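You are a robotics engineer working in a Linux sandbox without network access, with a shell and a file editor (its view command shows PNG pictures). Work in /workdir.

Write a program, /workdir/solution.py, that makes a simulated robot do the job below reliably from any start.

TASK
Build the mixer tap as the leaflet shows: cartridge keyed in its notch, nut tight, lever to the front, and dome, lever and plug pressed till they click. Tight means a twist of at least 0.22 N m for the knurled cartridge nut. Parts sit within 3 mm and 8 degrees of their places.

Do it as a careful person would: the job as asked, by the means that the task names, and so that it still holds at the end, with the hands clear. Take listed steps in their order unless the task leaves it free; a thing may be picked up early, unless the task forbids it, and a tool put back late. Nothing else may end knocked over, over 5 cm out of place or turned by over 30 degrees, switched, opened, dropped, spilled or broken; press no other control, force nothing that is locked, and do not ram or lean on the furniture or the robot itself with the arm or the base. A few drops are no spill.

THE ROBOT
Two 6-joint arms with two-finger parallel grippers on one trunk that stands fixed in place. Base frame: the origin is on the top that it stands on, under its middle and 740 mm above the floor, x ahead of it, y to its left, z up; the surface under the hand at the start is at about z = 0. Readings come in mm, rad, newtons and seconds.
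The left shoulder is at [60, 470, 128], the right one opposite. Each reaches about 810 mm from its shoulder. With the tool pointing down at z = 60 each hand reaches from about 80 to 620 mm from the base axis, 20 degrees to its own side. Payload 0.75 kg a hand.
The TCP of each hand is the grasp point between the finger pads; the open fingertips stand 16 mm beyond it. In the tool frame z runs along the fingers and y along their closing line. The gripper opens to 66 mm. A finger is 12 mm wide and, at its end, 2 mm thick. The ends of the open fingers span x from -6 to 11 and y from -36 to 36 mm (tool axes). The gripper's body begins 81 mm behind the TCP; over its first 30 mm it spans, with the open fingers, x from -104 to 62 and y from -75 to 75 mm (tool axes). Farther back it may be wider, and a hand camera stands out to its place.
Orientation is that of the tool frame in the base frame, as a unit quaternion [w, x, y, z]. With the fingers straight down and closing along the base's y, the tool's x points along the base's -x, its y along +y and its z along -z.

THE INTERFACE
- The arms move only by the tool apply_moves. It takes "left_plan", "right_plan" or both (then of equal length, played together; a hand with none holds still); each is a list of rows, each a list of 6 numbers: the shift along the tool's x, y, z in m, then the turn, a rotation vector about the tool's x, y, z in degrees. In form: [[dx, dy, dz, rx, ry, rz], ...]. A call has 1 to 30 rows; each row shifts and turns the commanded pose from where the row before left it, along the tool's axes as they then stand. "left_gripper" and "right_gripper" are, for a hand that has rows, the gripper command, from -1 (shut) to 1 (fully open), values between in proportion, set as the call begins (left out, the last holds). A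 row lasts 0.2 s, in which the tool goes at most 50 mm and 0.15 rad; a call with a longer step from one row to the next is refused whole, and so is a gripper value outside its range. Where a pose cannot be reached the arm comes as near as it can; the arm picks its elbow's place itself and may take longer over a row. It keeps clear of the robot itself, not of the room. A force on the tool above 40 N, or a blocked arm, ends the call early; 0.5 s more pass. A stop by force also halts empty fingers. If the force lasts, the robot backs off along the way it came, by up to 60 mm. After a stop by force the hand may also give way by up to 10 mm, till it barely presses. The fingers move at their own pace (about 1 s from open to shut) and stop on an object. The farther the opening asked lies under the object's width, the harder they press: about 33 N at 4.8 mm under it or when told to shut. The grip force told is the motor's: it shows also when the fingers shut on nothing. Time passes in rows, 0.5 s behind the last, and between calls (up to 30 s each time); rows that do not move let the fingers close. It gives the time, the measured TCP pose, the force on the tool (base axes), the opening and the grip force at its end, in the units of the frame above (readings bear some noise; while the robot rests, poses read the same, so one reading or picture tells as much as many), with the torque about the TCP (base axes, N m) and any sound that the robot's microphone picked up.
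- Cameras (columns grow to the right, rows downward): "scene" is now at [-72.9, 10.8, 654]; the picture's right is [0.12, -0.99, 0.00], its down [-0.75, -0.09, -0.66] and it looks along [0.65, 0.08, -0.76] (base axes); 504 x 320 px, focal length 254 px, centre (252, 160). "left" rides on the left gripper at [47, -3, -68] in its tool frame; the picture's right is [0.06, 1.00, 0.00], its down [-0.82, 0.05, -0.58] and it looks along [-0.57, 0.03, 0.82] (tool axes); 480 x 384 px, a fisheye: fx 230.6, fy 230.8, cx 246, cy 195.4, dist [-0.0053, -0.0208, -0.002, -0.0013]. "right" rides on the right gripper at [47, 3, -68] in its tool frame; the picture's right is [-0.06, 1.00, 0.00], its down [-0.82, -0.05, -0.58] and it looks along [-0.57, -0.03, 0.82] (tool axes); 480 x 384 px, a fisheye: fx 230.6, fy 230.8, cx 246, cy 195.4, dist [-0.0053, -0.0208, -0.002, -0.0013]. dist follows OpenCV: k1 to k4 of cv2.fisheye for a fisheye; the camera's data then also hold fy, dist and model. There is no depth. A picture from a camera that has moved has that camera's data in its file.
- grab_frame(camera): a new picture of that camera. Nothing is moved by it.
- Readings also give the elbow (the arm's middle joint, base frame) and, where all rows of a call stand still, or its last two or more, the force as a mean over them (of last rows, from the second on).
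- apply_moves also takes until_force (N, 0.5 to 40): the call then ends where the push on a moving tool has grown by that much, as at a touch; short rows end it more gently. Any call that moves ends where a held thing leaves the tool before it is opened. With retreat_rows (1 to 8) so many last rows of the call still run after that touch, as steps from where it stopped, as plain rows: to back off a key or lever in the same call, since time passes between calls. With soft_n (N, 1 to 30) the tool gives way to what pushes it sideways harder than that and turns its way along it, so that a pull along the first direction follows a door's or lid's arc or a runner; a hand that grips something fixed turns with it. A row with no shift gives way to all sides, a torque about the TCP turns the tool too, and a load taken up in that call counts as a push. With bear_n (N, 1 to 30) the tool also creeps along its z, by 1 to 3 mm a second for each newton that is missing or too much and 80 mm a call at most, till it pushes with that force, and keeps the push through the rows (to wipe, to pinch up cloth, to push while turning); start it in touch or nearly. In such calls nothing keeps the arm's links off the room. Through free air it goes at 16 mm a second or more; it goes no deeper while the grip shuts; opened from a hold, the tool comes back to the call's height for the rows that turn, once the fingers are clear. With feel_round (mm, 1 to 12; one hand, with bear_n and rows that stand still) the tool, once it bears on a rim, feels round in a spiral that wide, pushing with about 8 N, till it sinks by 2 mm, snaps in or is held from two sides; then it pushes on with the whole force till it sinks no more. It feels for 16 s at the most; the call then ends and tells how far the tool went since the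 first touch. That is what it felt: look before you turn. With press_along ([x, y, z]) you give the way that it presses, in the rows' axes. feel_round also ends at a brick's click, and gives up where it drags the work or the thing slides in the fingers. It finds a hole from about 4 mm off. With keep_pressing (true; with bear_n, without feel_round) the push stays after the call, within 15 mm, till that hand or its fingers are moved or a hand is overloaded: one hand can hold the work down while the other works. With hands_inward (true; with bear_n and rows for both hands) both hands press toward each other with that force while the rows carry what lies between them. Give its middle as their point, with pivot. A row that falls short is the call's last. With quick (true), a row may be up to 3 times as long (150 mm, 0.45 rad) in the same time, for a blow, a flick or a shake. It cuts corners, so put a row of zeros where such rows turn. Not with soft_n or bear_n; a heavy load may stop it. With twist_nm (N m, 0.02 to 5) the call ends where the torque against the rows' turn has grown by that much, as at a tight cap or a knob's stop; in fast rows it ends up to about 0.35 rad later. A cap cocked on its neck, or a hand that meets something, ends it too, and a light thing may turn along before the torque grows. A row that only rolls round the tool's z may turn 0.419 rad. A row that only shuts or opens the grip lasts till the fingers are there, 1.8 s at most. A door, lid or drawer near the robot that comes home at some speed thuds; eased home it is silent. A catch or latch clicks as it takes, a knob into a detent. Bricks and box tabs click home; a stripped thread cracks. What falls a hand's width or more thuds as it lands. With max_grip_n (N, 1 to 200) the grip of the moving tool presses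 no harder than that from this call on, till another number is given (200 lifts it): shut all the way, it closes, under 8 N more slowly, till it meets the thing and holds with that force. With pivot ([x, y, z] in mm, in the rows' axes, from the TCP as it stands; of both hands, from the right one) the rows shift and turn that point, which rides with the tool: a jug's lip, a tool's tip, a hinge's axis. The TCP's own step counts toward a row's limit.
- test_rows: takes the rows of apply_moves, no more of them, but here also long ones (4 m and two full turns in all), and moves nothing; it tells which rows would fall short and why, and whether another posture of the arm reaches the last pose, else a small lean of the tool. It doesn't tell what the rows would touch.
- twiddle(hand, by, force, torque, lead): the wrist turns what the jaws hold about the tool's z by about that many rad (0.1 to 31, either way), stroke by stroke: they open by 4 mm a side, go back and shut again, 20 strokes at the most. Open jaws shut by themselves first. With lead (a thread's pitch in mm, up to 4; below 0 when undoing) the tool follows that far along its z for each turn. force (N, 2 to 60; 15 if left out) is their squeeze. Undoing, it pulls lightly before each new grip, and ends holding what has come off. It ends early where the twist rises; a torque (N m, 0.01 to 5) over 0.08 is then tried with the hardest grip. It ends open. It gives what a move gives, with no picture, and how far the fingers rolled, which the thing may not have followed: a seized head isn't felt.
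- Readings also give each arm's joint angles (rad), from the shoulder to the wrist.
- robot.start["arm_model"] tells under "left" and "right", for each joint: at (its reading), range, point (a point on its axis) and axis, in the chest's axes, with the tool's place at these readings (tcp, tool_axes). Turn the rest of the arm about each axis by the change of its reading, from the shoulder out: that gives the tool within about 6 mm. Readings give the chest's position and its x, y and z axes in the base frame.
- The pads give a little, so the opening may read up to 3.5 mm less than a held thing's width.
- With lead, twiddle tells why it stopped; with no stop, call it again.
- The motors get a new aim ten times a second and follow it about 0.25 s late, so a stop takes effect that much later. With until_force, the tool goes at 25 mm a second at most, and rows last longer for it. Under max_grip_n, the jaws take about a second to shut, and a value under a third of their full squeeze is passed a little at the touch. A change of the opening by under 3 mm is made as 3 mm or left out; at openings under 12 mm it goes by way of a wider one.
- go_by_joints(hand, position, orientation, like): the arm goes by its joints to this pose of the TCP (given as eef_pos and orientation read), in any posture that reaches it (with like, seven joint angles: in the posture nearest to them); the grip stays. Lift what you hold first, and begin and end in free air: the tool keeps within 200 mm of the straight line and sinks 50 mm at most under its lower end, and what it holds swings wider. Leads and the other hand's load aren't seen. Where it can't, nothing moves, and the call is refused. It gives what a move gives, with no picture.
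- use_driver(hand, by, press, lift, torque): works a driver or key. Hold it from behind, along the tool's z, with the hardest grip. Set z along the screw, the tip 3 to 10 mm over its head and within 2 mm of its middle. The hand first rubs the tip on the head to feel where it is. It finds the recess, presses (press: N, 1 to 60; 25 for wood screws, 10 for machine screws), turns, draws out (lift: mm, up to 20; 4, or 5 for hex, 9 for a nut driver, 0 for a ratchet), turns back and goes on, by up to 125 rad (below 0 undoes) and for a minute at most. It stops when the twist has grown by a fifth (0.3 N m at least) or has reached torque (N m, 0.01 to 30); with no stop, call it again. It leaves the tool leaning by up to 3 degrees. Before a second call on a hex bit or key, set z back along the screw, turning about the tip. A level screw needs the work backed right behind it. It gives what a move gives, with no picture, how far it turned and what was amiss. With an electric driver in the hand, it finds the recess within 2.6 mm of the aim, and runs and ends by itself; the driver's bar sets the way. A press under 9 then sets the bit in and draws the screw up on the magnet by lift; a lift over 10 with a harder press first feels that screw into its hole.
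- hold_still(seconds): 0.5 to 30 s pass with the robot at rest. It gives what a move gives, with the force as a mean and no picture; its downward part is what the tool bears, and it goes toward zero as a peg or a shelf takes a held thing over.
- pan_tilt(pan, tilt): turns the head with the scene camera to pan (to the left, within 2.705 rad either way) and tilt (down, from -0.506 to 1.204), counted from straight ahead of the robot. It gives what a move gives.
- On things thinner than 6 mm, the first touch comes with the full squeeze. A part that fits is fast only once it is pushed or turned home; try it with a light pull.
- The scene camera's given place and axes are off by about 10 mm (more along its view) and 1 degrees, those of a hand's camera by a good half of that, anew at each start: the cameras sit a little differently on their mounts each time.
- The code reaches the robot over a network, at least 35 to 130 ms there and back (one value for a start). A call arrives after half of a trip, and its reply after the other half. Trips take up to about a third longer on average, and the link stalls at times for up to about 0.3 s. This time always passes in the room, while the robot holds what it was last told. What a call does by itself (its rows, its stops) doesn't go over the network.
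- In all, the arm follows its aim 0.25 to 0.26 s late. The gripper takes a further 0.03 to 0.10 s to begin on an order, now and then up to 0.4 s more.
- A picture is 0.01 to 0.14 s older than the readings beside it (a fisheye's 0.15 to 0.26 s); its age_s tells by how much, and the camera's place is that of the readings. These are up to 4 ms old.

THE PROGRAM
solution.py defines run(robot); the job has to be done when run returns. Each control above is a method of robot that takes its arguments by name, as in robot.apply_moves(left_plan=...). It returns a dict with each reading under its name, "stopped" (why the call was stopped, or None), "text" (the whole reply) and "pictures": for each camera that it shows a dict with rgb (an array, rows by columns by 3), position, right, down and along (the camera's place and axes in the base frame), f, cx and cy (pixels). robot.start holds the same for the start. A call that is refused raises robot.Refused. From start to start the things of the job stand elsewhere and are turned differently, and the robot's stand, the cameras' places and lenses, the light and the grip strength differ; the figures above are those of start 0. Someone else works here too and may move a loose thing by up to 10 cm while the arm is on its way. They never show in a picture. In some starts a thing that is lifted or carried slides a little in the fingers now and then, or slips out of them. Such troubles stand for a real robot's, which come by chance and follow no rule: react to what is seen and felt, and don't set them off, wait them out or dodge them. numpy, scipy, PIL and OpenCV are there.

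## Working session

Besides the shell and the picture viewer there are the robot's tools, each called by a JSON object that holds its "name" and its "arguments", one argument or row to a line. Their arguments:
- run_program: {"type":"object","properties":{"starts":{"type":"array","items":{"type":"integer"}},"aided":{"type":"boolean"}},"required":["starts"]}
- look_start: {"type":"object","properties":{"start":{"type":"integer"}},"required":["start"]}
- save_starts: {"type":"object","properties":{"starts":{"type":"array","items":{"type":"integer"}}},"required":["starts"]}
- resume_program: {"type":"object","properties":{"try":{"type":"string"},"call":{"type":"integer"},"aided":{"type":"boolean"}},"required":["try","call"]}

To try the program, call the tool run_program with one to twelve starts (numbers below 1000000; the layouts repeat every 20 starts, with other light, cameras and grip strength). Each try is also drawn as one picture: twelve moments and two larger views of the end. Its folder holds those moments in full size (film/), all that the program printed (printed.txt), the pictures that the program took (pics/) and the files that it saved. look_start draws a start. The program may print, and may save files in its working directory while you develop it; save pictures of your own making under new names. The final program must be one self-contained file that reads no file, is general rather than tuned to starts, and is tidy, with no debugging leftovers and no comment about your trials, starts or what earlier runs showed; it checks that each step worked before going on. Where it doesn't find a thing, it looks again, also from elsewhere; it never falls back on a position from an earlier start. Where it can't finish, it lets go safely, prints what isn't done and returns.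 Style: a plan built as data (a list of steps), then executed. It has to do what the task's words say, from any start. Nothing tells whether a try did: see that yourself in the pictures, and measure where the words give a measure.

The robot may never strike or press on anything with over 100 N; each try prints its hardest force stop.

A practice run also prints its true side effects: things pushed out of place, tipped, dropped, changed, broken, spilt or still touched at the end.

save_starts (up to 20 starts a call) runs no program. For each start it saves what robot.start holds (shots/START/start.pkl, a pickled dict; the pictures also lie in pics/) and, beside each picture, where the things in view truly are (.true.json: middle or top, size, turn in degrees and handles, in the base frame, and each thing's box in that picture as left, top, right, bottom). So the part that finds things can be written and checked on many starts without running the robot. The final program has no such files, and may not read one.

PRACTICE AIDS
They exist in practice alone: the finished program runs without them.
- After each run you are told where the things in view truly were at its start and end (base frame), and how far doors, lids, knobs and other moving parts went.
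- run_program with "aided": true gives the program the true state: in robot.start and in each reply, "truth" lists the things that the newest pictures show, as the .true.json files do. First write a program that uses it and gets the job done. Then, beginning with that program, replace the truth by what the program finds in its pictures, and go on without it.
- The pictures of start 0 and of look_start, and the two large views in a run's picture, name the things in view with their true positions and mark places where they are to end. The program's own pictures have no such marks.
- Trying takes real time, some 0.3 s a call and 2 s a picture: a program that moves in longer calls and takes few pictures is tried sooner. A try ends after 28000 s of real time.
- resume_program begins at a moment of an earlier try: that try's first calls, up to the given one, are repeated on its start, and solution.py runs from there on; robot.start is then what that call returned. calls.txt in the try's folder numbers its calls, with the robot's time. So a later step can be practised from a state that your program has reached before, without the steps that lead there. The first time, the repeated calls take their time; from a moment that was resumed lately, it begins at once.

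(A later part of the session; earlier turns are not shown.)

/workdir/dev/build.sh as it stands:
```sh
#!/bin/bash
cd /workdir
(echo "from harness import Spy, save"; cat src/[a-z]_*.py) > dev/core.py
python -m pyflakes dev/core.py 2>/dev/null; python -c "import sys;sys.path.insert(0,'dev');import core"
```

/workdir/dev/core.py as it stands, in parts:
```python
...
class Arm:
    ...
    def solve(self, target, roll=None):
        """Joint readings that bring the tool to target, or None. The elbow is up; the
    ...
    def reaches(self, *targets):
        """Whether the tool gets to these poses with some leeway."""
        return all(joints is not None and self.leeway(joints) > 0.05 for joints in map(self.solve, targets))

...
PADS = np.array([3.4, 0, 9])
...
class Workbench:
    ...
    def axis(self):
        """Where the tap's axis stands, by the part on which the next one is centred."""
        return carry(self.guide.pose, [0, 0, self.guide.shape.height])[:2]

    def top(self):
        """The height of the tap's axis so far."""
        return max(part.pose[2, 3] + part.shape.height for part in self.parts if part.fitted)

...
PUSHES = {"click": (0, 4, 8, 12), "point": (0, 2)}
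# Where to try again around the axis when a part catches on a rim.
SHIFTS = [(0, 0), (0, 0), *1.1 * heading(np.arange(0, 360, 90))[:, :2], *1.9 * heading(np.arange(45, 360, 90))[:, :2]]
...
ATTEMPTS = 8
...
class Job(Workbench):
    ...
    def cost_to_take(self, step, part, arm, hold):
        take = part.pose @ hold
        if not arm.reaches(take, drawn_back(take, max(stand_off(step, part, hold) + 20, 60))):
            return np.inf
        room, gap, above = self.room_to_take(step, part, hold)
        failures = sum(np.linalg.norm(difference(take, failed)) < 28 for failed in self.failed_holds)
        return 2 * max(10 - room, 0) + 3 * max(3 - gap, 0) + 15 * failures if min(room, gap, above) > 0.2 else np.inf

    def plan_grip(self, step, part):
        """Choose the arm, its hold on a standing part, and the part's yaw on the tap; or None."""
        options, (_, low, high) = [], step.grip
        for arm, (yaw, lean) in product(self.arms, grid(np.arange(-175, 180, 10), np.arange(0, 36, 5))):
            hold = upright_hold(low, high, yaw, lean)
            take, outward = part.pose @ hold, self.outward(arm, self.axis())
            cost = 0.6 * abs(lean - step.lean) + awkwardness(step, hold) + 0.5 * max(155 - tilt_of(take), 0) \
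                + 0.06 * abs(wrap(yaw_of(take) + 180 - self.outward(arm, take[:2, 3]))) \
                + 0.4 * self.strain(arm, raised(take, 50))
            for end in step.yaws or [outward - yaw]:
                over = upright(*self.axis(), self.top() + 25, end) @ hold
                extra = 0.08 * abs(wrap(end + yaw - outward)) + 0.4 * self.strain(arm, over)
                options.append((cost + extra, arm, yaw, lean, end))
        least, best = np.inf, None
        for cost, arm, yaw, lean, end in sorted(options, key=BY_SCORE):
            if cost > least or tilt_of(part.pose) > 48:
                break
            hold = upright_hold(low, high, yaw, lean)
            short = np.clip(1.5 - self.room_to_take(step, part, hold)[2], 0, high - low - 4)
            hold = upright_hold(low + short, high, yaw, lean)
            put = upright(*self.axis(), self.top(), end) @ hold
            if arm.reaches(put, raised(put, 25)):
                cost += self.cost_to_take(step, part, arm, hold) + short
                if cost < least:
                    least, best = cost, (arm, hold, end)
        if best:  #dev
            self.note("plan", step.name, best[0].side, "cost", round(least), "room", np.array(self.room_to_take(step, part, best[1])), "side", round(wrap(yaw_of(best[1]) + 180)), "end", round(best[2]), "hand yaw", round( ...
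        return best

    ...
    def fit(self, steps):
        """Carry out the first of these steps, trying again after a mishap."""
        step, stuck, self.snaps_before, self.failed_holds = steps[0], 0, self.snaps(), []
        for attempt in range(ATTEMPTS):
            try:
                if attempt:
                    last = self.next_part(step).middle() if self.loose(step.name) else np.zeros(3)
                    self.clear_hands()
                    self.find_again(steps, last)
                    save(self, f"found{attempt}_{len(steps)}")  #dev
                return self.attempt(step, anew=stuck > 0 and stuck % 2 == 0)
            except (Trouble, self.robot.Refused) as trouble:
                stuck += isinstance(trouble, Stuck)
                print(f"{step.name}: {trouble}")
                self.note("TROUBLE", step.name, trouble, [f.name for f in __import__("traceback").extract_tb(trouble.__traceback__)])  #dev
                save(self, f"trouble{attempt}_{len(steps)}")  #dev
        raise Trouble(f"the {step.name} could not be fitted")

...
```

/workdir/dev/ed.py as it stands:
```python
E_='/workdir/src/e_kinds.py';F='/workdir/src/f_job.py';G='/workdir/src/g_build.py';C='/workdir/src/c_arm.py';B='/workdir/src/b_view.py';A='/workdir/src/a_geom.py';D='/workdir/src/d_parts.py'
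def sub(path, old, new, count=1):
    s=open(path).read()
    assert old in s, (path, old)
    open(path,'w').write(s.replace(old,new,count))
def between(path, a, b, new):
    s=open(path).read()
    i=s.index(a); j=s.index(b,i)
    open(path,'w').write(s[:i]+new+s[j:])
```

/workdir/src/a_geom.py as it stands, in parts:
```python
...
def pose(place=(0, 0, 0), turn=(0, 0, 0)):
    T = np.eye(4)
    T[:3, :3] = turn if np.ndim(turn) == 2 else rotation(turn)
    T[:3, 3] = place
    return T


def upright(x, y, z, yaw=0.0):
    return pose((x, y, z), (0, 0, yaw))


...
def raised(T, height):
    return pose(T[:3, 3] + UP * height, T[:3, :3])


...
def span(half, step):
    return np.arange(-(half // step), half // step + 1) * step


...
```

```bash
cd /workdir; sed -n 205,268p src/g_build.py; cat dev/reach.py
```

```text
        for _ in range(3):
            hold = inverse(part.in_hand)
            targets = (self.plan_place(arm, part, hold, turn) for _, turn in rests(part.shape, hold))
            target = next((target for target in targets if target is not None), None)
            if target is None:
                raise Trouble(f"there is no place to set the {part.name} down")
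            self.note("   put down", part.name, (target @ part.in_hand)[:3, 3], "tilt", round(tilt_of(target @ part.in_hand)), "lean", round(180 - tilt_of(target)))  #dev
            self.travel(arm, raised(target, 20))
            self.check_hold(arm)
            if np.linalg.norm(rotation_vector((hold @ part.in_hand)[:3, :3])) < 5:
                break
        carried = np.vstack([hand_points(arm.width) + [0, 0, 0.5], *part.hulls(part.in_hand)])
        arm.go(raised(target, 3 - headroom(carry(target, carried))))
        arm.go(raised(arm.tool(), -3), free=False)
        self.let_go(arm, 50)

    def turn_up(self, step, part):
        """Take a part that lies badly and set it down better. Gives it as it is then found."""
        options, least, best = [], np.inf, None
        for hold in all_holds(part.shape):
            take = part.pose @ hold
            if tilt_of(take) > 122:
                short = np.clip(1 - headroom(carry(take, hand_points(breadth(part.shape, hold)))), 0, 3)
                cost = 0.8 * (180 - tilt_of(take)) + 40 * abs(take[2, 1]) + 0.3 * awkwardness(step, hold) \
                    + 0.5 * abs(carry(hold, PADS)[2] - part.shape.height / 2) + 2 * short
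                hold = inverse(part.pose) @ drawn_back(take, short)
                for (extra, turn), arm in product(rests(part.shape, hold), self.arms):
                    options.append((cost + extra, arm, hold, turn))
        for cost, arm, hold, turn in sorted(options, key=BY_SCORE):
            if cost > least:
                break
            cost += 0.4 * self.strain(arm, part.pose @ hold) + self.cost_to_take(step, part, arm, hold)
            if cost < least - 3 and self.plan_place(arm, part, hold, turn) is not None:
                least, best = cost, (arm, hold)
        if best is None:
            raise Trouble(f"there is no way to take the {step.name}")
        self.note("turn up", step.name, best[0].side, "cost", round(least), "tilt", round(tilt_of(part.pose)), "lean", round(180 - tilt_of(part.pose @ best[1])), "room", np.array(self.room_to_take(step, part, best[1])))  #dev
        self.approach(step, part, *best)
        self.take(step, part, *best, level=False)
        self.put_down(best[0])
        self.parts.remove(part)
        if not self.study(step.name, part.middle()):
            raise Trouble(f"the {step.name} has rolled away")
        return self.parts[-1]

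    def fetch(self, step, part):
        """Get a part into a hand, upright. Gives the part, the arm, and the part's yaw on the tap."""
        sights = []
        for _ in range(6):
            plan = self.plan_grip(step, part)
            if plan is None:
                part, sights = self.turn_up(step, part), []
                continue
            (arm, hold, end), yaw = plan, yaw_of(part.pose)
            sights += self.approach(step, part, arm, hold)
            seen = find_key(sights, part.shape, part.pose) if step.name == "cartridge" else part.pose
            self.note("   key", round(wrap(yaw_of(seen) - yaw)), self.robot.true(part.name, seen))  #dev
            if abs(wrap(yaw_of(seen) - yaw)) < 14:
                self.take(step, part, arm, hold)
                return part, arm, end
            part.pose = seen
        raise Trouble(f"the {step.name} does not come to stand")

    def clear_hands(self):
import sys; sys.path.insert(0,'/workdir/dev')
from off import *
import glob,os
def tol(j,step,arm,hold,ends,sign,lift=22):
    for a in range(0,41,2):
        H=hold@pose(PADS,(0,sign*a,0))@pose(-PADS)
        if not any(arm.solve(upright(*j.axis(),j.top()+lift,e)@H) is not None for e in ends): return a
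    return 42
for k in map(int,sys.argv[1].split(',')):
  for d in sorted(sum((glob.glob(f'/workdir/runs/{p}*') for p in sys.argv[2:]),[])):
    f=f'{d}/ck_step{k}.pkl'
    if not os.path.exists(f): continue
    j=job(f.replace('/workdir/runs/',''));j.note=lambda *a:None;step=PLAN[k];j.failed_holds=[]
    if not j.loose(step.name): continue
    part=j.next_part(step);p=j.plan_grip(step,part)
    if not p: continue
    arm,hold,end=p[:3]
    ends=step.yaws or end+np.arange(-45,46,15)
    print(d[-12:],step.name,arm.side,'dist',round(np.hypot(*arm.shoulder()[:2])),'side',round(wrap(yaw_of(hold)+180)),'lean',round(180-tilt_of(hold)),'end',round(end),'strain',round(j.strain(arm,upright(*j.axis(),j.top()+25,end)@hold)),
      'tol',tol(j,step,arm,hold,[end],-1),tol(j,step,arm,hold,[end],1),'any end',tol(j,step,arm,hold,ends,-1),tol(j,step,arm,hold,ends,1),flush=True)
```

```bash
cd /workdir; cat src/c_arm.py
```

```text
# ------------------------------------------------------------------ the arms

JOINTS = [0, 1, 3, 4, 5, 6]
OPEN = 66.0
SAFE_RANGES = [(0.6, 3.1), (-1.5, 1.5), (0.27, 2.2)]  # of the elbow and the wrist's first two joints
# How far (rad) a joint trails its command: by friction, and for each metre of the hand's
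# lever about it by friction under load and by sag.
FRICTION = np.array([2.4, 6.3, 5.8, 2.8, 3.8, 2.8]) / 1000
LOAD_FRICTION = np.array([0.0, 26, 0, 0, 0, 0]) / 1000
SAG = np.array([0.0, 44, 21, 42, 25, 0]) / 1000
MOST_DRIFT = np.array([5.0, 5, 9, 1.5, 1.5, 1.5])
STIFFNESS = np.array([150.0, 190, 370, 55, 140, 20])  # N m per rad
# Outline of a finger as its camera sees it, in the tool frame with the hand shut.
FINGER = np.array([[-20.0, 5.2, -36.1], [-1.3, -0.1, 14.9], [8.55, 0.35, 16.1], [15.5, 18.05, -21.1]])
FINGER_ROOT = np.array([[25.0, 20, -30], [30, 45, -35], [30, 120, -40], [20, 120, -100],
                        [-45, 60, -110], [-38, 9, -85]])
# Scatter of the errors of an arm: joint zeros, its stand, the camera's mount, and the rest.
ARM_ERRORS = np.r_[1.5, 1.5, 1.5, 3, 3, 3, 15, 15, 2, [0.8] * 3, [0.3] * 3, [0.35] * 3, [0.12] * 3]
CREEP = np.r_[np.zeros(6), 0.15, 0.15, np.zeros(13)]  # of the loose board, from one look to the next


def finger_points(points, width):
    return [(points + [0, width / 2, 0]) * [1, side, 1] for side in (1, -1)]


def finger_outline(width):
    """The edges of both fingers in the tool frame."""
    edges = []
    for corners in finger_points(FINGER, width):
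        for a, b, count in zip(corners, corners[1:], (24, 5, 20)):
            across = np.cross(b - a, [47, 0, -68] - a) * -np.sign(corners[0, 1])
            edges.append(line(a, b, unit(across), LIGHTER, count))
    return np.vstack(edges)


class Arm:
    """One arm: kinematics, calibration against the board, and friction-aware moves."""

    def __init__(self, robot, side):
        self.robot, self.side = robot, side
        model, chest = robot.start["arm_model"][side], np.array(robot.start["chest position"])
        self.rest = np.array(model["at"])[JOINTS]
        self.limits = np.array(model["range"])[JOINTS] + [0.08, -0.08]
        self.limits[2:5] = np.clip(self.limits[2:5], *np.transpose(SAFE_RANGES)[..., None])
        self.pivots = np.array(model["point"])[JOINTS] + chest
        self.axes = unit(np.array(model["axis"])[JOINTS])
        left, _, right = np.linalg.svd(np.array(model["tool_axes"]).T)
        self.tool_at_rest = pose(model["tcp"] + chest, left @ right)
        self.from_base = np.eye(4)
        self.errors = np.zeros(len(ARM_ERRORS))
        self.doubt()
        self.snaps, self.load, self.lost, self.astray = 0, None, False, False
        self.read(robot.start)
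        self.mount = inverse(self.chain(self.joints)[0]) @ View(robot.start["pictures"][side]).camera
        self.command = self.joints.copy()
        self.drift, self.drive = np.zeros(6), np.zeros(6)

    # -- kinematics

    def chain(self, joints):
        """The tool's pose in the base frame by the motors, and its Jacobian (mm, degrees)."""
        T, pivots, axes = np.eye(4), [], []
        for pivot, axis, angle in zip(self.pivots, self.axes, joints - self.rest):
            pivots.append(carry(T, pivot))
            axes.append(T[:3, :3] @ axis)
            turn = rotation(axis * np.degrees(angle))
            T = T @ pose(pivot - turn @ pivot, turn)
        T, axes = T @ self.tool_at_rest, np.array(axes)
        return T, np.vstack([np.cross(axes, T[:3, 3] - pivots).T, np.degrees(axes).T])

    def tool(self, joints=None, errors=None):
        """Where the tool truly is."""
        joints = self.joints if joints is None else joints
        errors = self.errors if errors is None else errors
        T = self.from_base @ self.chain(joints + np.radians(errors[:6]))[0]
        return nudged(T, errors[15:] + np.r_[errors[6:9], 0, 0, 0])

    def shoulder(self):
        return carry(self.from_base, self.pivots[1])

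    def camera(self, errors=None):
        errors = self.errors if errors is None else errors
        return self.tool(errors=errors) @ nudged(self.mount, errors[9:15])

    def solve(self, target, roll=None):
        """Joint readings that bring the tool to target, or None. The elbow is up; the
        wrist's roll is the one nearest to roll."""
        shifted = nudged(target, -self.errors[15:] - np.r_[self.errors[6:9], 0, 0, 0])
        goal = inverse(self.from_base) @ shifted
        shoulder, elbow, wrist = self.pivots[[1, 2, 4]]
        centre = carry(goal, carry(inverse(self.tool_at_rest), wrist))
        upper, fore, distance = np.linalg.norm([elbow - shoulder, wrist - elbow, centre - shoulder], axis=1)
        if not abs(upper - fore) + 50 < distance < upper + fore - 2:
            return None

        def angle(axis, a, b):
            a, b = a - axis * (a @ axis), b - axis * (b @ axis)
            return np.arctan2(np.cross(a, b) @ axis, a @ b)

        def turn(joint, by):
            return rotation(self.axes[joint] * np.degrees(by))

        bend = np.arccos((distance ** 2 - upper ** 2 - fore ** 2) / (2 * upper * fore))
        step = np.zeros(6)
        step[0] = angle(self.axes[0], wrist - shoulder, centre - shoulder)
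        step[2] = bend - angle(self.axes[2], elbow - shoulder, wrist - elbow)
        folded = elbow - shoulder + turn(2, step[2]) @ (wrist - elbow)
        step[1] = angle(self.axes[1], folded, turn(0, -step[0]) @ (centre - shoulder))
        rest = (turn(0, step[0]) @ turn(1, step[1]) @ turn(2, step[2])).T @ goal[:3, :3] \
            @ self.tool_at_rest[:3, :3].T
        pointing = rest @ self.axes[5]
        step[3] = angle(self.axes[3], self.axes[5], pointing)
        step[4] = angle(self.axes[4], self.axes[5], turn(3, -step[3]) @ pointing)
        step[5] = angle(self.axes[5], self.axes[4], turn(4, -step[4]) @ turn(3, -step[3]) @ rest @ self.axes[4])
        joints = self.rest + step
        T, slope = self.chain(joints)
        joints += np.linalg.solve(slope, difference(goal, T)) - np.radians(self.errors[:6])
        joints[5] = np.radians(wrap(np.degrees(joints[5] - (roll or 0)))) + (roll or 0)
        return joints if self.leeway(joints) > 0 else None

    def leeway(self, joints):
        return min(*(joints - self.limits[:, 0]), *(self.limits[:, 1] - joints))

    def reaches(self, *targets):
        """Whether the tool gets to these poses with some leeway."""
        return all(joints is not None and self.leeway(joints) > 0.05 for joints in map(self.solve, targets))

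    # -- readings

    def read(self, reply):
        """Take in a reply. The tool's place is read more finely than the joints are."""
        joints = np.array(reply[self.side + "_joint angles"])[JOINTS]
        T, slope = self.chain(joints)
        slope, miss = slope[:3], reply[self.side + "_eef_pos"] - T[:3, 3]
        self.joints = joints + np.linalg.solve(slope.T @ slope + 200 ** 2 * np.eye(6), slope.T @ miss)
        self.width = reply[self.side + "_width"]
        force = reply.get(self.side + "_mean force", reply[self.side + "_ft_force"])
        self.force = self.from_base[:3, :3] @ force
        self.listen(reply)
        self.reply = reply

    def listen(self, reply):
        self.snaps += any(line.startswith("heard") and "snap" in line for line in reply["text"].splitlines())

    # -- moving

    def play(self, commands, rests=0, **options):
        """Send the motors through a list of joint commands. Tells whether all were played."""
        rows, ends = [], []
        for goal in commands:
            start = ends[-1] if ends else self.command
            speeds = np.array([self.chain(joints)[1] @ (goal - start) for joints in np.linspace(start, goal, 5)])
            shift, turn = np.linalg.norm(speeds.reshape(-1, 2, 3), axis=-1).max(0)
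            count = int(max(shift / 34, turn / 7.3, np.abs(goal - start).max() / 0.125)) + 1
            for joints in np.linspace(start, goal, count + 1)[1:]:
                before = self.chain(ends[-1] if ends else self.command)[0]
                row = inverse(before) @ self.chain(joints)[0]
                rows.append([*(row[:3, 3] / 1000), *rotation_vector(row[:3, :3])])
                ends.append(joints)
        rows += [[0.0] * 6] * rests
        ends += [ends[-1] if ends else self.command] * rests
        for first in range(0, len(rows), 30):
            batch = [[float(v) for v in row] for row in rows[first:first + 30]]
            self.read(self.robot.apply_moves(**{self.side + "_plan": batch}, **options))
            if self.reply["stopped"] or "measured one" in self.reply["text"]:
                self.command, self.astray = self.joints.copy(), True
                if self.load is not None and "left the tool" in self.reply["text"]:
                    self.lost = True
                    raise Trouble(f"the {self.load.name} has slipped out of the hand")
                return False
            self.command = ends[first + len(batch) - 1]
        return True

    def command_for(self, joints, motion):
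        """The command under which the arm, moving that way, comes to rest at joints."""
        slope = self.chain(joints)[1]
        lever = slope[2] / 1000
        self.drive = np.clip(motion / 0.0012 + 0.7 * self.drive * (LOAD_FRICTION > 0), -1, 1)
        friction = self.drive * (FRICTION + LOAD_FRICTION * np.abs(lever))
        return joints + friction + SAG * lever + np.linalg.solve(slope, self.drift)

    def spare_shoulder(self, joints):
        """The shoulder is imprecise when it reverses: let the others make up for a small step."""
        step = joints[1] - self.joints[1]
        if abs(step) > 0.006 or step * self.drive[1] > 0:
            return joints
        slope = self.chain(joints)[1] * np.array([[1, 1, 1, 0.5, 0.5, 0.5]]).T
        others = np.linalg.lstsq(np.delete(slope, 1, 1), slope[:, 1] * step, rcond=None)[0]
        return joints + np.insert(others, 1, -step)

    def follow(self, path, free=True, **options):
        """Move through a list of joint readings. In free air, what is missed at the end
        corrects the next commands."""
        if len(path) == 1:
            path = [self.spare_shoulder(path[0])]
        goal, commands = self.chain(path[-1])[0], []
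        self.drift *= 0.4 + 0.6 * np.exp(-np.linalg.norm(goal[:3, 3] - self.chain(self.joints)[0][:3, 3]) / 60)
        for before, joints in zip([self.joints, *path], path):
            motion = joints - before
            if np.abs(motion).max() > (0.15 if commands else 0.03):
                commands.append(self.command_for(before + 0.2 * motion, motion))
            commands.append(self.command_for(joints, motion))
        if not self.play(commands, rests=1, **options):
            return False
        if free:
            miss = difference(goal, self.chain(self.joints)[0])
            self.drift = np.clip(self.drift + 0.7 * miss, -MOST_DRIFT, MOST_DRIFT)
        return True

    def line_to(self, target):
        """Joint readings along the straight way to target."""
        start, path = self.tool(), [self.joints]
        step = difference(target, start)
        count = int(max(np.linalg.norm(step[:3]) / 20, np.linalg.norm(step[3:]) / 6)) + 1
        for k in range(count):
            joints = self.solve(nudged(start, step * (k + 1) / count), path[-1][5])
            if joints is not None:
                path.append(joints)
        if joints is None:
            raise Trouble("a pose is out of reach")
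        return path[1:]

    def go(self, target, within=None, **options):
        """Move straight to target; with within, correct till the tool is that near (mm)."""
        for _ in range(5):
            if not self.follow(self.line_to(target), **options):
                return False
            miss = difference(target, self.tool())
            if within is None or np.linalg.norm(miss * [1, 1, 0.7, 0.7, 0.7, 0.3]) < within:
                break
        return True

    def push(self, target, force, point):
        """Head for target while pushing straight down through point with force (N)."""
        joints = self.line_to(target)[-1]
        T, slope = self.chain(joints)
        lever = self.from_base[:3, :3].T @ (point - target[:3, 3])
        sinking = -(slope[2] + np.cross(np.radians(slope[3:]).T, lever)[:, 2]) / 1000
        goal = self.command_for(joints, joints - self.joints) + force * sinking / STIFFNESS
        return self.play(np.linspace(self.command, goal, 3)[1:], rests=2)

    def anchor(self):
        """Rows are steps from the commanded pose, which a stop leaves unknown: set it anew."""
        self.drift, self.drive, self.astray = np.zeros(6), np.zeros(6), False
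        self.command = self.command_for(self.joints, np.zeros(6))
        T = self.chain(self.command)[0]
        turn = np.radians(rotation_vector(T[:3, :3]))
        half = np.linalg.norm(turn) / 2
        self.read(self.robot.go_by_joints(
            hand=self.side, position=T[:3, 3].tolist(), like=list(self.reply[self.side + "_joint angles"]),
            orientation=np.r_[np.cos(half), np.sin(half) * unit(turn)].tolist()))

    def set_grip(self, width, **options):
        self.play([], rests=1, **{self.side + "_gripper": float(np.clip(2 * width / OPEN - 1, -1, 1))}, **options)

    # -- seeing

    def snap(self):
        """A picture from the hand's camera with the fingers masked out."""
        reply = self.robot.grab_frame(camera=self.side)
        self.listen(reply)
        view = View(reply["pictures"][self.side])
        view.camera = self.camera()
        to_camera = inverse(nudged(self.mount, self.errors[9:15]))
        for corners in finger_points(np.vstack([FINGER, FINGER_ROOT]), self.width):
            border = np.linspace(corners, np.roll(corners, -1, 0), 12, axis=1).reshape(-1, 3)
            border = [view.pixels(carry(to_camera, border)).round().astype(np.int32)]
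            cv2.fillPoly(view.clear, border, 0)
            cv2.polylines(view.clear, border, True, 0, 5)
        return view

    def find_mount(self, pictures):
        """Find the camera's true place on the hand from (picture, opening) pairs."""
        spread, total = np.diag([5.0, 5, 5, 0.5, 0.5, 0.5]) ** 2, np.zeros(6)
        for number, (picture, width) in enumerate(pictures):
            view, fingers = View(picture), finger_outline(width)

            def outline_at(step):
                return placed(inverse(nudged(self.mount, total + step)), fingers)

            start = np.zeros(6)
            if number == 0:
                shifts = grid(*[span(16, 1.6)] * 3)
                points = outline_at(start)[:, :3] - (shifts @ self.mount[:3, :3])[:, None]
                places, normals = view.pixels(points), view.project(outline_at(start))[1]
                dark = cv2.GaussianBlur((view.rgb.mean(2) < 75).astype(np.float32), (0, 0), 2)
                contrast = pick(dark, places - 3 * normals) - pick(dark, places + 3 * normals)
                start[:3] = shifts[contrast.mean(1).argmax()]
            fit = fit_edges([(view, view.clear, outline_at)], spread, (6, 4, 3, 2, 2), start, noise=0.4)
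            if fit.share < 0.5:
                raise Trouble(f"the {self.side} camera does not see its fingers")
            total, spread = total + fit.values, fit.spread
        self.mount = nudged(self.mount, total)

    def doubt(self):
        """Seek the board widely at the next look, and learn the arm's errors afresh."""
        self.spread, self.last_look = np.diag(ARM_ERRORS ** 2), None

    def register(self, view, outline, solids):
        """Fit the camera's pose to an outline of known things and learn the arm's errors."""
        here = self.tool()
        if self.last_look is not None:
            keep = np.exp(-np.linalg.norm(difference(here, self.last_look) * [1, 1, 1, 3, 3, 2]) / 150)
            fade = np.r_[np.ones(15), np.full(6, keep)]
            self.errors = self.errors * fade
            renewed = (1 - fade ** 2 * 0.97 ** (fade < 1)) * ARM_ERRORS ** 2 + CREEP ** 2
            self.spread = self.spread * np.outer(fade, fade) + np.diag(renewed)
        expected = view.camera = self.camera()
        _, slope = slopes(lambda step: difference(self.camera(self.errors + step), expected), len(self.errors))
        spread = slope @ self.spread @ slope.T

        def outline_at(step):
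            return placed(inverse(nudged(expected, step)), outline)

        start = np.zeros(6)
        if self.last_look is None:
            turns = np.pad(grid(*[span(10, 1.7)] * 3), ((0, 0), (3, 0)))
            support = view.rate(np.array([outline_at(turn)[::2] for turn in turns]), 4, view.clear)
            fits = [fit_edges([(view, view.clear, outline_at)], spread, (16, 12, 8, 6, 4, 3, 2), turn)
                    for turn in [start, *turns[np.argsort(-support)[:12]]]]
            start = max(fits, key=lambda fit: fit.hits).values
            view.camera = nudged(expected, start)
        scatter = np.sqrt(np.trace(spread[:3, :3]) + 12 * np.trace(spread[3:, 3:]))
        reaches = (8, 6, 4, 3, 2, 2) if scatter > 3 else (4, 3, 2, 2)
        fit = fit_edges([(view, view.without(solids), outline_at)], spread, reaches, start, noise=1.5)
        if fit.share < 0.35 or fit.hits < (60 if self.last_look is None else 12):
            view.camera = expected
            return False
        gain = self.spread @ slope.T @ np.linalg.inv(spread)
        self.errors = self.errors + gain @ fit.values
        self.spread = self.spread - gain @ (spread - fit.spread) @ gain.T
        self.last_look, view.camera = here, self.camera()
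        view.fit_info = fit  #dev
        return True
```

```bash
cd /workdir; cat src/f_job.py
```

```text
# ------------------------------------------------------------------ room to move

WOOD = grid(np.arange(-60.0, 180, 20), span(280, 20), [BOARD_TOP])
WOOD = WOOD[(WOOD[:, 0] > 60) | (np.abs(WOOD[:, 1]) > 75)]
# Solids are upright boxes with round corners: (x, y, half depth, half width, radius, bottom, top).
# The fixed ones: plate, its guides, ring stands, pegs, and the laundry beyond the board's ends.
FIXTURES = np.array([
    [0, 0, 55, 65, 0, 0, PLATE_TOP], *([x, y, 19, 19.5, 0, 0, 21] for x in (-44.5, 44.5) for y in (-54.5, 54.5)),
    *([x, y, 0, 0, radius, 0, top] for x, y in ((-30, 135), (-30, 230), (55, 190))
      for radius, top in ((24, 20), (18, 26))),
    [145, 104, 0, 0, 21, 0, 57], [145, -65, 0, 0, 6, 0, 34], [145, -65, 0, 0, 15, 0, 18],
    [100, 470, 100, 60, 60, 0, 130], [118, -460, 185, 140, 0, 0, 38]])
LEAFLET_FOOT = 212
STRIPE = grid([-57, -46], [-53, 53], [PLATE_TOP - 2, PLATE_TOP + 1])
# Ways in which a thing may shift between the pads, in the tool frame.
PADS = np.array([3.4, 0, 9])
SLIPS = np.array([pose(PADS + [x, 0, z], (0, pitch, 0)) @ pose(-PADS)
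                  for x, z, pitch in grid(span(8, 2), span(12, 2), span(24, 6))])
TILES = grid(np.arange(-64.0, 200, 64), span(320, 64), [BOARD_TOP, 20])
SURVEY = [((-10, 190, 220), 0, 0), ((110, 190, 200), 0, 5), ((80, 230, 200), -70, 0), ((70, 90, 200), -50, 10),
          ((-20, 70, 210), -30, 5)]
WIDE_SURVEY = [((-80, 260, 210), -10, -10), ((30, 330, 230), 20, 0), ((150, 280, 210), -40, 0), ((110, 30, 230), 0, -5),
               ((-70, 60, 230), -60, -10), ((-190, 90, 210), -20, -5), ((-170, 240, 210), -40, -10)]


def hand_points(width):
    """Points on the outside of a hand, in its tool frame."""
    rings = [(16, -5, 10, 3), (4, -11, 14, 11), (-8, -15, 17, 16), (-20, -18, 19, 20), (-34, -25, 25, 25),
             (-48, -31, 31, 30), (-60, -25, 22, 28)]
    fingers = np.vstack([grid(np.linspace(back, front, 4), [0, thick], [z]) for z, back, front, thick in rings])
    return np.vstack(finger_points(fingers, width) + [
        grid([-24, -2, 20], span(78, 13), [-70, -98]), grid([38, 50, 63], [-11, 0, 11], [-66, -90]),
        grid([-120, -102, -84, -65, -42], [-26, 0, 26], [-88, -135]), grid([-42, 0, 42], [-42, 0, 42], [-150, -200])])


def gaps(points, solids):
    """How far each point stays from solids."""
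    aside = np.linalg.norm(np.maximum(np.abs(points[:, None, :2] - solids[:, :2]) - solids[:, 2:4], 0), axis=-1)
    z = points[:, 2:]
    return np.maximum(aside - solids[:, 4], np.maximum(solids[:, 5] - z, z - solids[:, 6])).min(1)


def clearance(points, solids):
    """How far points stay from solids and from the leaflet."""
    return min(gaps(points, solids).min(), (LEAFLET_FOOT + points @ [-1, 0, 0.42]).min())


def hold_at(height, depth, yaw, lean):
    """The tool's pose in the frame of a part that it holds at a height on its axis, with
    the fingertips depth beyond the axis."""
    return hand_pose((0, 0, height), yaw, lean) @ pose((-PADS[0], 0, depth - 16))


def upright_hold(low, high, yaw, lean):
    """A hold between two heights. The fingers toe in, so they bear near their tips."""
    slant = np.radians(lean)
    tips = low + 7 * abs(np.sin(slant))
    bearing = min(max(tips, 0) + 7, (max(tips, 0) + high) / 2)
    return hold_at(bearing, (bearing - tips) / np.cos(slant), yaw, lean)


def all_holds(shape):
    """Holds across a part's wall from any direction, and by the rims of its two ends."""
    _, low, high = max(shape.walls)
    for height, yaw, lean in grid(np.linspace(low, high, 7)[1::2], np.arange(-175, 180, 10), np.arange(-175, 180, 10)):
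        yield hold_at(height, min(7, shape.radius / 2), yaw, lean)
    for yaw, roll, lean in grid(np.arange(0, 360, 15), [-90, 90], span(30, 15)) if shape.height < OPEN - 10 else ():
        rim = upright(*shape.middle, yaw) @ pose((shape.radius - 3, 0, 0), (0, -90, 0))
        yield rim @ upright(0, 0, 0, roll) @ pose(turn=(0, lean, 0)) @ pose((-PADS[0], 0, -10))


def breadth(shape, hold):
    """How wide a part is between the pads."""
    return shape.height if abs(hold[2, 1]) > 0.7 else 2 * max(shape.walls)[0]


def opening_for(shape, hold):
    return min(breadth(shape, hold) + 22, OPEN)


def rests(shape, hold):
    """Ways to set a held part down: standing, on its side, upside down. Gives for each its
    cost and the part's orientation. It may be left a little tilted, to spare the hand's lean."""
    along, ways = hold[:3, 2], []
    side = unit(along * [shape.round, 1, 0])
    for rank, (down, slack) in enumerate(((shape.down, shape.safe_tilt), (side, 8), (UP, shape.safe_tilt))):
        lean = angle_between(down, along)
        for tilt in np.linspace(0, slack, 4):
            if lean - tilt < 68 and (tilt == 0 or lean - tilt > 25) and abs(down @ hold[:3, 1]) < 0.85:
                tilted = turned_towards(down, along, tilt) @ down
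                ways.append((180 * rank + np.interp(lean - tilt, [0, 45, 68], [0, 45, 115]) + 35 * (tilt / slack) ** 2,
                             turned_towards(tilted, -UP, angle_between(tilted, -UP))))
    return sorted(ways, key=BY_SCORE)


class Workbench:
    """Both arms and what they know of the things on the board."""

    def __init__(self, robot):
        self.robot = robot
        self.arms = [Arm(robot, side) for side in ("left", "right")]
        self.parts = [Part("body", upright(0, 0, PLATE_TOP), fitted=True)]
        self.guide, self.snaps_before, self.failed_holds = self.parts[0], 0, []

    def note(self, *words):  #dev
        self.robot.log(*words)  #dev

    def axis(self):
        """Where the tap's axis stands, by the part on which the next one is centred."""
        return carry(self.guide.pose, [0, 0, self.guide.shape.height])[:2]

    def top(self):
        """The height of the tap's axis so far."""
        return max(part.pose[2, 3] + part.shape.height for part in self.parts if part.fitted)

    def snaps(self):
        return sum(arm.snaps for arm in self.arms)

    def solids(self, but=None):
        return np.vstack([FIXTURES, self.own_solids()] + [part.solids() for part in self.parts if part is not but])

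    def own_solids(self):
        """The robot's shoulders, its mast and the mast's foot."""
        mast = self.arms[0].from_base[:2, 3]
        return np.array([[*arm.shoulder()[:2], 0, 0, 70, 0, 190] for arm in self.arms]
                        + [[*mast, 0, 0, 25, 0, 700], [*mast, 0, 0, 58, 0, 90]])

    # -- getting about

    def home(self, arm, out=330):
        return hand_pose((-40, out if arm.side == "left" else -out, 260), 0, 0)

    def travel(self, arm, target):
        """Send the other arm home, then go over everything to target."""
        for other in self.arms:
            if other is not arm and np.linalg.norm(other.tool()[:3, 3] - self.home(other)[:3, 3]) > 30:
                self.route(other, self.home(other))
                other.anchor()
        self.route(arm, target)

    def route(self, arm, target):
        start, points, solids = arm.tool(), hand_points(arm.width), self.solids(arm.load)
        if arm.load is not None:
            points = np.vstack([points] + [hull[::2] for hull in arm.load.hulls(arm.load.in_hand)])

        def lifted(T, height):
            while height > T[2, 3] and arm.solve(raised(T, height - T[2, 3])) is None:
                height -= 10
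            return raised(T, max(height - T[2, 3], 0))

        def gap(a, b):
            swept = np.vstack([carry(arm.tool(joints), points) for joints in np.linspace(a, b, 14)])
            return min(clearance(swept, solids), headroom(swept))

        if arm.solve(target) is None:
            raise Trouble("a pose is out of reach")
        ways, lowest = [], max(start[2, 3], target[2, 3], 70)
        detours = [], [arm.solve(self.home(arm, 200))]
        for detour, height in product(detours, np.arange(lowest, max(lowest + 1, 300), 20)):
            first, last = lifted(start, height), lifted(target, height)
            rise = arm.line_to(first) if first[2, 3] > start[2, 3] + 3 else []
            corners = [(rise or [arm.joints])[-1], *detour, arm.solve(last)]
            ways.append((min(map(gap, corners, corners[1:])), rise + corners[1:], last))
            if ways[-1][0] > 14:
                break
        room, path, last = max(ways, key=BY_SCORE)
        self.note("route", arm.side, target[:3, 3], "room", round(room), "top", round(last[2, 3]))  #dev
        if not arm.follow(path) or last[2, 3] > target[2, 3] + 1 and not arm.go(target):
            raise Trouble(f"the {arm.side} arm was stopped on its way")
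        if arm.astray:
            arm.anchor()

    def strain(self, arm, tool):
        """How far a pose stretches the arm beyond comfort."""
        wrist = carry(inverse(arm.from_base) @ tool, [0, 0, -200])
        return max(np.linalg.norm(wrist - arm.pivots[1]) - 545, 0)

    def outward(self, arm, place):
        """The bearing of a place from the arm's shoulder."""
        x, y = place[:2] - arm.shoulder()[:2]
        return np.degrees(np.arctan2(y, x))

    # -- looking

    def look(self, arm, tag=""):
        """A picture whose camera pose is checked against the board."""
        view = arm.snap()
        before = view.camera  #dev
        if arm.load is not None:
            arm.load.pose = arm.tool() @ arm.load.in_hand
        view.registered = arm.register(view, board_outline(view.camera[:3, 3]),
                                       [hull for part in self.parts for hull in part.hulls()])
        view.balance(WOOD, view.without([hull for part in self.parts for hull in part.hulls()]))
        if arm.load is not None:
            arm.load.pose = arm.tool() @ arm.load.in_hand
        k = self.robot.keep(tag, view=view, side=arm.side, tool=arm.tool(), width=arm.width, parts=[(p.name, p.pose) for p in self.parts])  #dev
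        self.note("look", k, tag, view.registered and (round(view.fit_info.hits), round(float(view.fit_info.share), 2)), difference(view.camera, before))  #dev
        return view

    def sight(self, view, part):
        near = [other for other in self.parts if np.linalg.norm((other.pose - part.pose)[:3, 3]) < 250]
        return [Sight(view, view.clear, [other for other in near if other is not part])]

    def calibrate(self):
        """Find the board, and where each hand and its camera truly are. Gives the views."""
        board = find_board(View(self.robot.start["pictures"]["scene"]))
        for pan, tilt in ((0.0, 0.9), (0.25, 0.8), (-0.25, 0.8)):
            if board is None:
                self.robot.pan_tilt(pan=pan, tilt=tilt)
                board = find_board(View(self.robot.grab_frame(camera="scene")["pictures"]["scene"]))
        if board is None:
            raise Trouble("the board with the tap body is not in sight")
        views = []
        for arm in self.arms:
            arm.from_base = inverse(board)
            arm.find_mount([(self.robot.start["pictures"][arm.side], OPEN)])
            views.append(self.look(arm, "start"))
            arm.anchor()
        for arm in self.arms:
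            arm.follow([arm.solve(self.home(arm))])
        return views

    def look_from(self, arm, target):
        """A list with the view from target or from above it; empty where neither can be had."""
        for extra in range(0, 120, 20):
            above = raised(target, extra)
            if arm.reaches(above) and clearance(carry(above, hand_points(OPEN)), self.solids()) > 20:
                if arm.width < OPEN - 3:
                    arm.set_grip(OPEN)
                self.travel(arm, above)
                return [self.look(arm, "survey")]
        return []

    def tour(self, stops):
        """Views of the board from these stops of the left hand and their mirror images."""
        return [view for (arm, way), (place, yaw, lean) in product(zip(self.arms, (1, -1)), stops)
                for view in self.look_from(arm, hand_pose(np.multiply(place, [1, way, 1]), yaw * way, lean))]

    def unexplained(self, views):
        """Sights of all that is not a known part."""
        hulls = [STRIPE] + [hull for part in self.parts for hull in part.hulls()]
        return [Sight(view, view.without(hulls), []) for view in views if view.registered]

    def loose(self, name):
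        return [part for part in self.parts if part.name == name and not part.fitted]

    def fits_in(self, name, where):
        """Whether a part can lie there: before the leaflet, and clear of the robot and the known parts."""
        def taken(points):
            return np.any([part.shape.holds(carry(inverse(part.pose) @ where, points)) for part in self.parts], 0)

        shape, middle = SHAPES[name], carry(where, SHAPES[name].middle)
        waist = drum(shape.radius - 1.5, 0.4 * shape.height, 0.55 * shape.height)
        rims = np.array([drum(radius, z - 4, z + 4) for radius, z in shape.profile if radius])
        doubles = [np.linalg.norm(part.middle() - middle) < min(part.shape.height, shape.height) / 2 + 1
                   for part in self.parts if not part.fitted]
        return middle[0] < LEAFLET_FOOT + 25 and gaps(middle[None], self.own_solids())[0] > 5 and not any(doubles) \
            and taken(waist).mean() < 0.3 and taken(rims).mean(1).max() < 0.85

    def survey(self, names, views=()):
        """Find those of the named parts that stand on the board. Gives the views."""
        views = [*views, *self.tour(SURVEY)]
        self.parts = [part for part in self.parts if part.fitted]
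        sights = self.unexplained(views)
        finds = [(find, name) for name in set(names) for find in search_upright(sights, SHAPES[name], TILES)]
        for find, name in sorted(finds, key=lambda entry: -entry[0].merit):
            room = min(np.linalg.norm((part.pose - find.pose)[:2, 3]) - part.shape.radius for part in self.parts)
            if find.merit > 0.42 and len(self.loose(name)) < names.count(name) and room > SHAPES[name].radius - 6:
                self.parts.append(Part(name, find.pose))
                self.note("found", name, find.pose[:3, 3], "yaw", round(yaw_of(find.pose)), "tilt", round(tilt_of(find.pose), 1), round(find.merit, 2))  #dev
        return views

    def leads(self, views, name, last):
        """Places where these views suggest a part that was last seen at last."""
        shape, sights, finds, given = SHAPES[name], self.unexplained(views), [], []
        places = grid(np.arange(-310, LEAFLET_FOOT + 35, 6 * shape.pace), span(400, 6 * shape.pace), [0])
        places[:, 2] = ground_at(places) + shape.radius / 2 + shape.height / 4 + 6
        places = places[gaps(places, self.own_solids()) > 5]
        merits = detail_at(sights, shape, places) * np.exp(-np.linalg.norm((places - last)[:, :2], axis=1) / 300)
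        for rank, k in enumerate(np.argsort(-merits)[:120]):
            finds += [find for find in search_tumbled(sights, shape, places[k], 2)[:1] if self.fits_in(name, find.pose)]
            finds.sort(key=BY_SCORE)
            self.note("   lead", places[k], round(merits[k], 3), *[(round(float(f.merit), 2), carry(f.pose, shape.middle), round(tilt_of(f.pose))) for f in finds[-1:]])  #dev
            if finds and finds[-1].merit > max(0.5 - 0.008 * rank, 0.28) and len(given) < 10:
                lead = carry(finds.pop().pose, shape.middle)
                if all(np.linalg.norm(lead - other) > 12 for other in given):
                    given.append(lead)
                    yield lead

    def look_round(self, part):
        """Close views of a part's place from three sides."""
        views, middle = [], part.middle()
        arm = min(self.arms, key=lambda arm: np.linalg.norm(middle - arm.shoulder()))
        for yaw in self.outward(arm, middle) + np.array([-65, 0, 65, 35, -35, -100, 100]):
            if len(views) < 3:
                views += self.look_from(arm, hand_pose(middle, yaw, 12) @ pose((26, 0, -73 - part.shape.radius)))
        return views

    def study(self, name, middle):
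        """Look at a place closely. Tells whether the named part is there."""
        part = Part(name, pose(middle - SHAPES[name].middle))
        views = self.look_round(part)
        sights = [sight for view in views for sight in self.sight(view, part)]
        count = 150 if part.shape.radius < 10 else 8  # only a close fit tells a small part's poses apart
        finds = search_tumbled(sights, part.shape, middle, count)
        if finds and np.linalg.norm(carry(finds[0].pose, part.shape.middle) - middle) > 3 * part.shape.pace - 4:
            finds += search_tumbled(sights, part.shape, carry(finds[0].pose, part.shape.middle), count)
        for find in sorted(finds, key=BY_SCORE, reverse=True)[:1]:
            self.note("   study", name, len(views), carry(find.pose, part.shape.middle), "tilt", round(tilt_of(find.pose)), np.array([(f.merit, tilt_of(f.pose)) for f in sorted(finds, key=BY_SCORE, reverse=True)[:3]]).ravel(), self.fits_in(name, find.pose), self.robot.true(name, find.pose))  #dev
            if find.merit > 0.42 and self.fits_in(name, find.pose):
                part.pose = find.pose if part.shape.bars else min(find.pose @ np.array(part.shape.flips), key=tilt_of)
                self.parts.append(part)
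                return True
        return False

    def spot(self, arm, part, reach):
        """Look at a loose part and correct its pose. Gives the sight."""
        sights = self.sight(self.look(arm, "spot " + part.name), part)
        tilt = 3 if not part.shape.round or tilt_of(part.pose) > 4 else 0.5
        find = track(sights, part.shape, part.pose, shifted(part.pose, grid(span(reach, 2), span(reach, 2), [0])),
                     np.diag([3, 3, 1, tilt, tilt, 4]) ** 2)
        self.note("   spot", find.pose[:3, 3], difference(find.pose, part.pose), round(find.hits), round(find.share, 2), round(find.merit, 2), self.robot.true(part.name, find.pose))  #dev
        if not credible(find, part.pose):
            raise Trouble(f"the {part.name} is no longer where it was")
        part.pose = find.pose
        return sights

    def check_hold(self, arm):
        """Look how the part sits in the hand. Gives the view."""
        part, view = arm.load, self.look(arm, "hold " + arm.load.name)
        axes = np.kron(np.eye(2), arm.tool()[:3, :3])
        find = track(self.sight(view, part), part.shape, part.pose, arm.tool() @ SLIPS @ part.in_hand,
                     axes @ np.diag([2.0, 1, 2, 1.5, 4, 2]) ** 2 @ axes.T)
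        self.note("   hold", arm.width, axes.T @ difference(find.pose, part.pose), round(find.hits), round(find.share, 2), round(find.merit, 2), "tilt", round(tilt_of(find.pose), 1), self.robot.true(part.name, find.pose))  #dev
        if arm.width < breadth(part.shape, inverse(part.in_hand)) / 2 or not credible(find, part.pose):
            raise Trouble(f"the {part.name} is not in the hand as it should be")
        if find.hits > 0.6 * part.shape.radius:
            part.pose, part.in_hand = find.pose, inverse(arm.tool()) @ find.pose
        return view

    def find_axis(self, view):
        where, fit = refit(self.sight(view, self.guide), self.guide.shape, self.guide.pose,
                           np.diag([0.8, 0.8, 0.8, 0.05, 0.05, 0.5]) ** 2, (5, 3, 2, 2))
        self.note("   axis", self.guide.name, where[:3, 3], round(fit.hits), round(fit.share, 2))  #dev
        if fit.hits > 12 and fit.share > 0.35:
            self.guide.pose = where

    def inspect(self, views, step, part, yaw, least=0.43):
        """Look how far down the tap a part has gone. Tells whether it is seen there."""
        if not views:
            return False
        finds = []
        for z in np.arange(step.seat, step.way[0] + 16, 12):
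            part.pose = upright(*self.axis(), z, yaw)
            sights = [sight for view in views for sight in self.sight(view, part)]
            finds.append(track(sights, part.shape, part.pose, shifted(part.pose, grid([0], [0], span(6, 1.5))),
                               np.diag([0.6, 0.6, 1.5, 1.5, 1.5, 4]) ** 2))
        find = max(finds, key=BY_SCORE)
        self.note("   inspect", part.name, find.pose[:3, 3], "tilt", round(tilt_of(find.pose), 1), "yaw", round(yaw_of(find.pose), 1), round(find.hits), round(find.share, 2), np.array([f.merit for f in finds]), self.robot.true(part.name, find.pose))  #dev
        part.pose = find.pose
        return find.merit > least and find.pose[2, 3] > step.seat - (2 if len(views) > 1 else 4)
```

```bash
cd /workdir; sed -n 268,305p src/g_build.py; timeout 500 python dev/reach.py 2 052 049 047 2>&1 | head -50
```

```text
    def clear_hands(self):
        """After a mishap: put down what is still held and take both hands home."""
        for arm in self.arms:
            part = arm.load
            if part is not None and not arm.lost and arm.width > breadth(part.shape, inverse(part.in_hand)) / 2:
                part.pose = arm.tool() @ part.in_hand
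                over_tap = np.hypot(*part.pose[:2, 3]) < 15 and part.pose[2, 3] < self.top() + 2
                if not over_tap and headroom(np.vstack(part.hulls())) > 12:
                    with suppress(Trouble):
                        self.put_down(arm)
            arm.set_grip(arm.width, max_grip_n=200)
            if arm.load is not None:
                self.let_go(arm, 40)
        for arm in sorted(self.arms, key=lambda arm: abs(arm.tool()[1, 3])):
            self.route(arm, self.home(arm))
            arm.anchor()

    # -- putting it on

    def aim(self, arm, z, yaw, shift=(0, 0)):
        return upright(*(self.axis() + shift), z, yaw) @ inverse(arm.load.in_hand)

    def height(self, arm):
        return (arm.tool() @ arm.load.in_hand)[2, 3]

    def check_fit(self, step, arm):
        """Look at the held part and the tap. A part that is some way on can't be far off the axis."""
        self.find_axis(self.check_hold(arm))
        part, off = arm.load, arm.load.pose[:2, 3] - self.axis()
        if part.pose[2, 3] < step.way[0] - 6:
            part.pose = pose((*(min(1 - np.linalg.norm(off), 0) * unit(off)), 0)) @ part.pose
            part.in_hand = inverse(arm.tool()) @ part.pose

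    def lower(self, step, arm, end, shift):
        """Lower the held part along its way. Tells whether it got through. The arm's friction
        alone can halt it, so it counts as caught only with the aim well below it."""
        start, drift = self.height(arm), arm.drift.copy()
        for z in step.way[1:]:
/047_start69 spout left dist 519 side 125 lean 15 end 165 strain 0 tol 38 22 any end 42 24
/047_start70 spout right dist 475 side -55 lean 35 end 150 strain 0 tol 30 42 any end 42 42
/047_start71 spout left dist 506 side 125 lean 15 end 165 strain 0 tol 40 22 any end 42 22
/047_start72 spout left dist 461 side 125 lean 15 end 180 strain 0 tol 40 34 any end 42 36
/047_start73 spout left dist 457 side 125 lean 15 end 165 strain 0 tol 40 36 any end 42 38
/047_start74 spout left dist 541 side 125 lean 20 end 165 strain 0 tol 34 14 any end 42 14
/047_start75 spout right dist 473 side -55 lean 35 end 150 strain 0 tol 34 42 any end 42 42
/047_start76 spout left dist 544 side 125 lean 20 end 165 strain 0 tol 34 16 any end 42 16
/049_start77 spout left dist 491 side 125 lean 15 end 165 strain 0 tol 38 22 any end 42 24
/049_start78 spout left dist 503 side 125 lean 15 end 165 strain 0 tol 38 22 any end 42 22
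/049_start79 spout left dist 514 side 125 lean 15 end 165 strain 0 tol 40 22 any end 42 24
/049_start80 spout left dist 504 side 125 lean 15 end 165 strain 0 tol 38 22 any end 42 22
/049_start81 spout left dist 490 side 125 lean 15 end 165 strain 0 tol 40 22 any end 42 22
/049_start82 spout left dist 504 side 125 lean 15 end 165 strain 0 tol 42 20 any end 42 22
/049_start84 spout right dist 477 side -55 lean 35 end 150 strain 0 tol 32 42 any end 42 42
052_start103 spout left dist 527 side 125 lean 15 end 165 strain 0 tol 40 22 any end 42 22
052_start104 spout left dist 545 side 125 lean 20 end 165 strain 0 tol 34 14 any end 42 14
```

```bash
cd /workdir; cp -r src old/src13; cat > /tmp/e1.py <<'EOF'
import sys; sys.path.insert(0,'/workdir/dev')
from ed import *
sub(F,'''SLIPS = np.array([pose(PADS + [x, 0, z], (0, pitch, 0)) @ pose(-PADS)
''','''SLIPS = np.array([pose(PADS + [x, 0, z], (0, pitch, 0)) @ pose(-PADS)
''')
sub(F,'''def all_holds(shape):''','''def tipped(hold, angle):
    """A hold after the part has tipped between the pads."""
    return hold @ pose(PADS, (0, angle, 0)) @ pose(-PADS)


def all_holds(shape):''')
sub(F,'''self.guide, self.snaps_before, self.failed_holds = self.parts[0], 0, []''','''self.guide, self.snaps_before, self.failed_holds, self.tipping = self.parts[0], 0, [], 0''')
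sub(G,'''            put = upright(*self.axis(), self.top(), end) @ hold
            if arm.reaches(put, raised(put, 25)):
                cost += self.cost_to_take(step, part, arm, hold) + short
''','''            over = upright(*self.axis(), self.top() + 25, end)
            if arm.reaches(over @ hold, raised(over @ hold, -25)):
                misses = sum(arm.solve(over @ tipped(hold, angle)) is None for angle in span(self.tipping, 4))
                cost += self.cost_to_take(step, part, arm, hold) + short + 4 * misses
''')
sub(G,'''        for attempt in range(ATTEMPTS):
            try:
                if attempt:
''','''        for attempt in range(ATTEMPTS):
            self.tipping = TIPPING.get(step.name, 12) + 4 * min(attempt, 4)
            try:
                if attempt:
''')
sub(G,'''# Where to try again around''','''# How far (degrees) a heavy part is apt to tip between the pads; the arm needs reach to spare for it.
TIPPING = {"spout": 28, "lever": 16}
# Where to try again around''')
EOF
python /tmp/e1.py; grep -n "def span" -A4 src/a_geom.py; bash dev/build.sh; sed -i 's/j.failed_holds=\[\]/j.failed_holds=[];j.tipping=TIPPING.get(step.name,12)+int(os.environ.get("X",0))/' dev/reach.py;  timeout 550 python dev/reach.py 2 052 049 047 046 2>&1 | head -50
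```

```text
116:def span(half, step):
117-    return np.arange(-(half // step), half // step + 1) * step
118-
119-
120-def slopes(function, size):
/046_start61 spout left dist 501 side 125 lean 25 end 165 strain 0 tol 30 32 any end 40 32
/046_start62 spout left dist 497 side 125 lean 25 end 165 strain 0 tol 32 30 any end 40 32
/046_start63 spout left dist 512 side 125 lean 20 end 165 strain 0 tol 36 26 any end 42 26
/046_start64 spout right dist 493 side -55 lean 35 end 150 strain 0 tol 32 42 any end 42 42
/046_start65 spout left dist 501 side 125 lean 25 end 165 strain 0 tol 32 30 any end 40 32
/046_start66 spout left dist 509 side 125 lean 20 end 165 strain 0 tol 34 28 any end 42 28
/046_start67 spout right dist 478 side -55 lean 35 end 150 strain 0 tol 30 42 any end 42 42
/046_start68 spout left dist 503 side 125 lean 25 end 165 strain 0 tol 32 30 any end 40 30
/047_start69 spout left dist 519 side 125 lean 15 end 165 strain 0 tol 38 22 any end 42 24
/047_start70 spout right dist 475 side -55 lean 35 end 150 strain 0 tol 30 42 any end 42 42
/047_start71 spout left dist 506 side 125 lean 20 end 165 strain 0 tol 34 26 any end 42 28
/047_start72 spout left dist 461 side 125 lean 15 end 180 strain 0 tol 40 34 any end 42 36
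/047_start73 spout left dist 457 side 125 lean 15 end 165 strain 0 tol 40 36 any end 42 38
/047_start74 spout right dist 479 side -55 lean 35 end 150 strain 0 tol 28 42 any end 42 42
/047_start75 spout right dist 473 side -55 lean 35 end 150 strain 0 tol 34 42 any end 42 42
/047_start76 spout right dist 487 side -55 lean 35 end 150 strain 0 tol 32 42 any end 42 42
/049_start77 spout left dist 491 side 55 lean 20 end 195 strain 0 tol 42 32 any end 42 42
/049_start78 spout left dist 503 side 125 lean 20 end 165 strain 0 tol 34 26 any end 42 28
/049_start79 spout left dist 514 side 125 lean 15 end 165 strain 0 tol 40 22 any end 42 24
/049_start80 spout left dist 504 side 125 lean 15 end 165 strain 0 tol 38 22 any end 42 22
/049_start81 spout left dist 490 side 125 lean 25 end 165 strain 0 tol 30 32 any end 40 32
/049_start82 spout left dist 504 side 125 lean 20 end 165 strain 0 tol 36 26 any end 42 26
/049_start84 spout right dist 477 side -55 lean 35 end 150 strain 0 tol 32 42 any end 42 42
052_start103 spout left dist 527 side 125 lean 20 end 165 strain 0 tol 36 26 any end 42 26
052_start104 spout right dist 493 side -55 lean 35 end 150 strain 0 tol 32 42 any end 42 42
```

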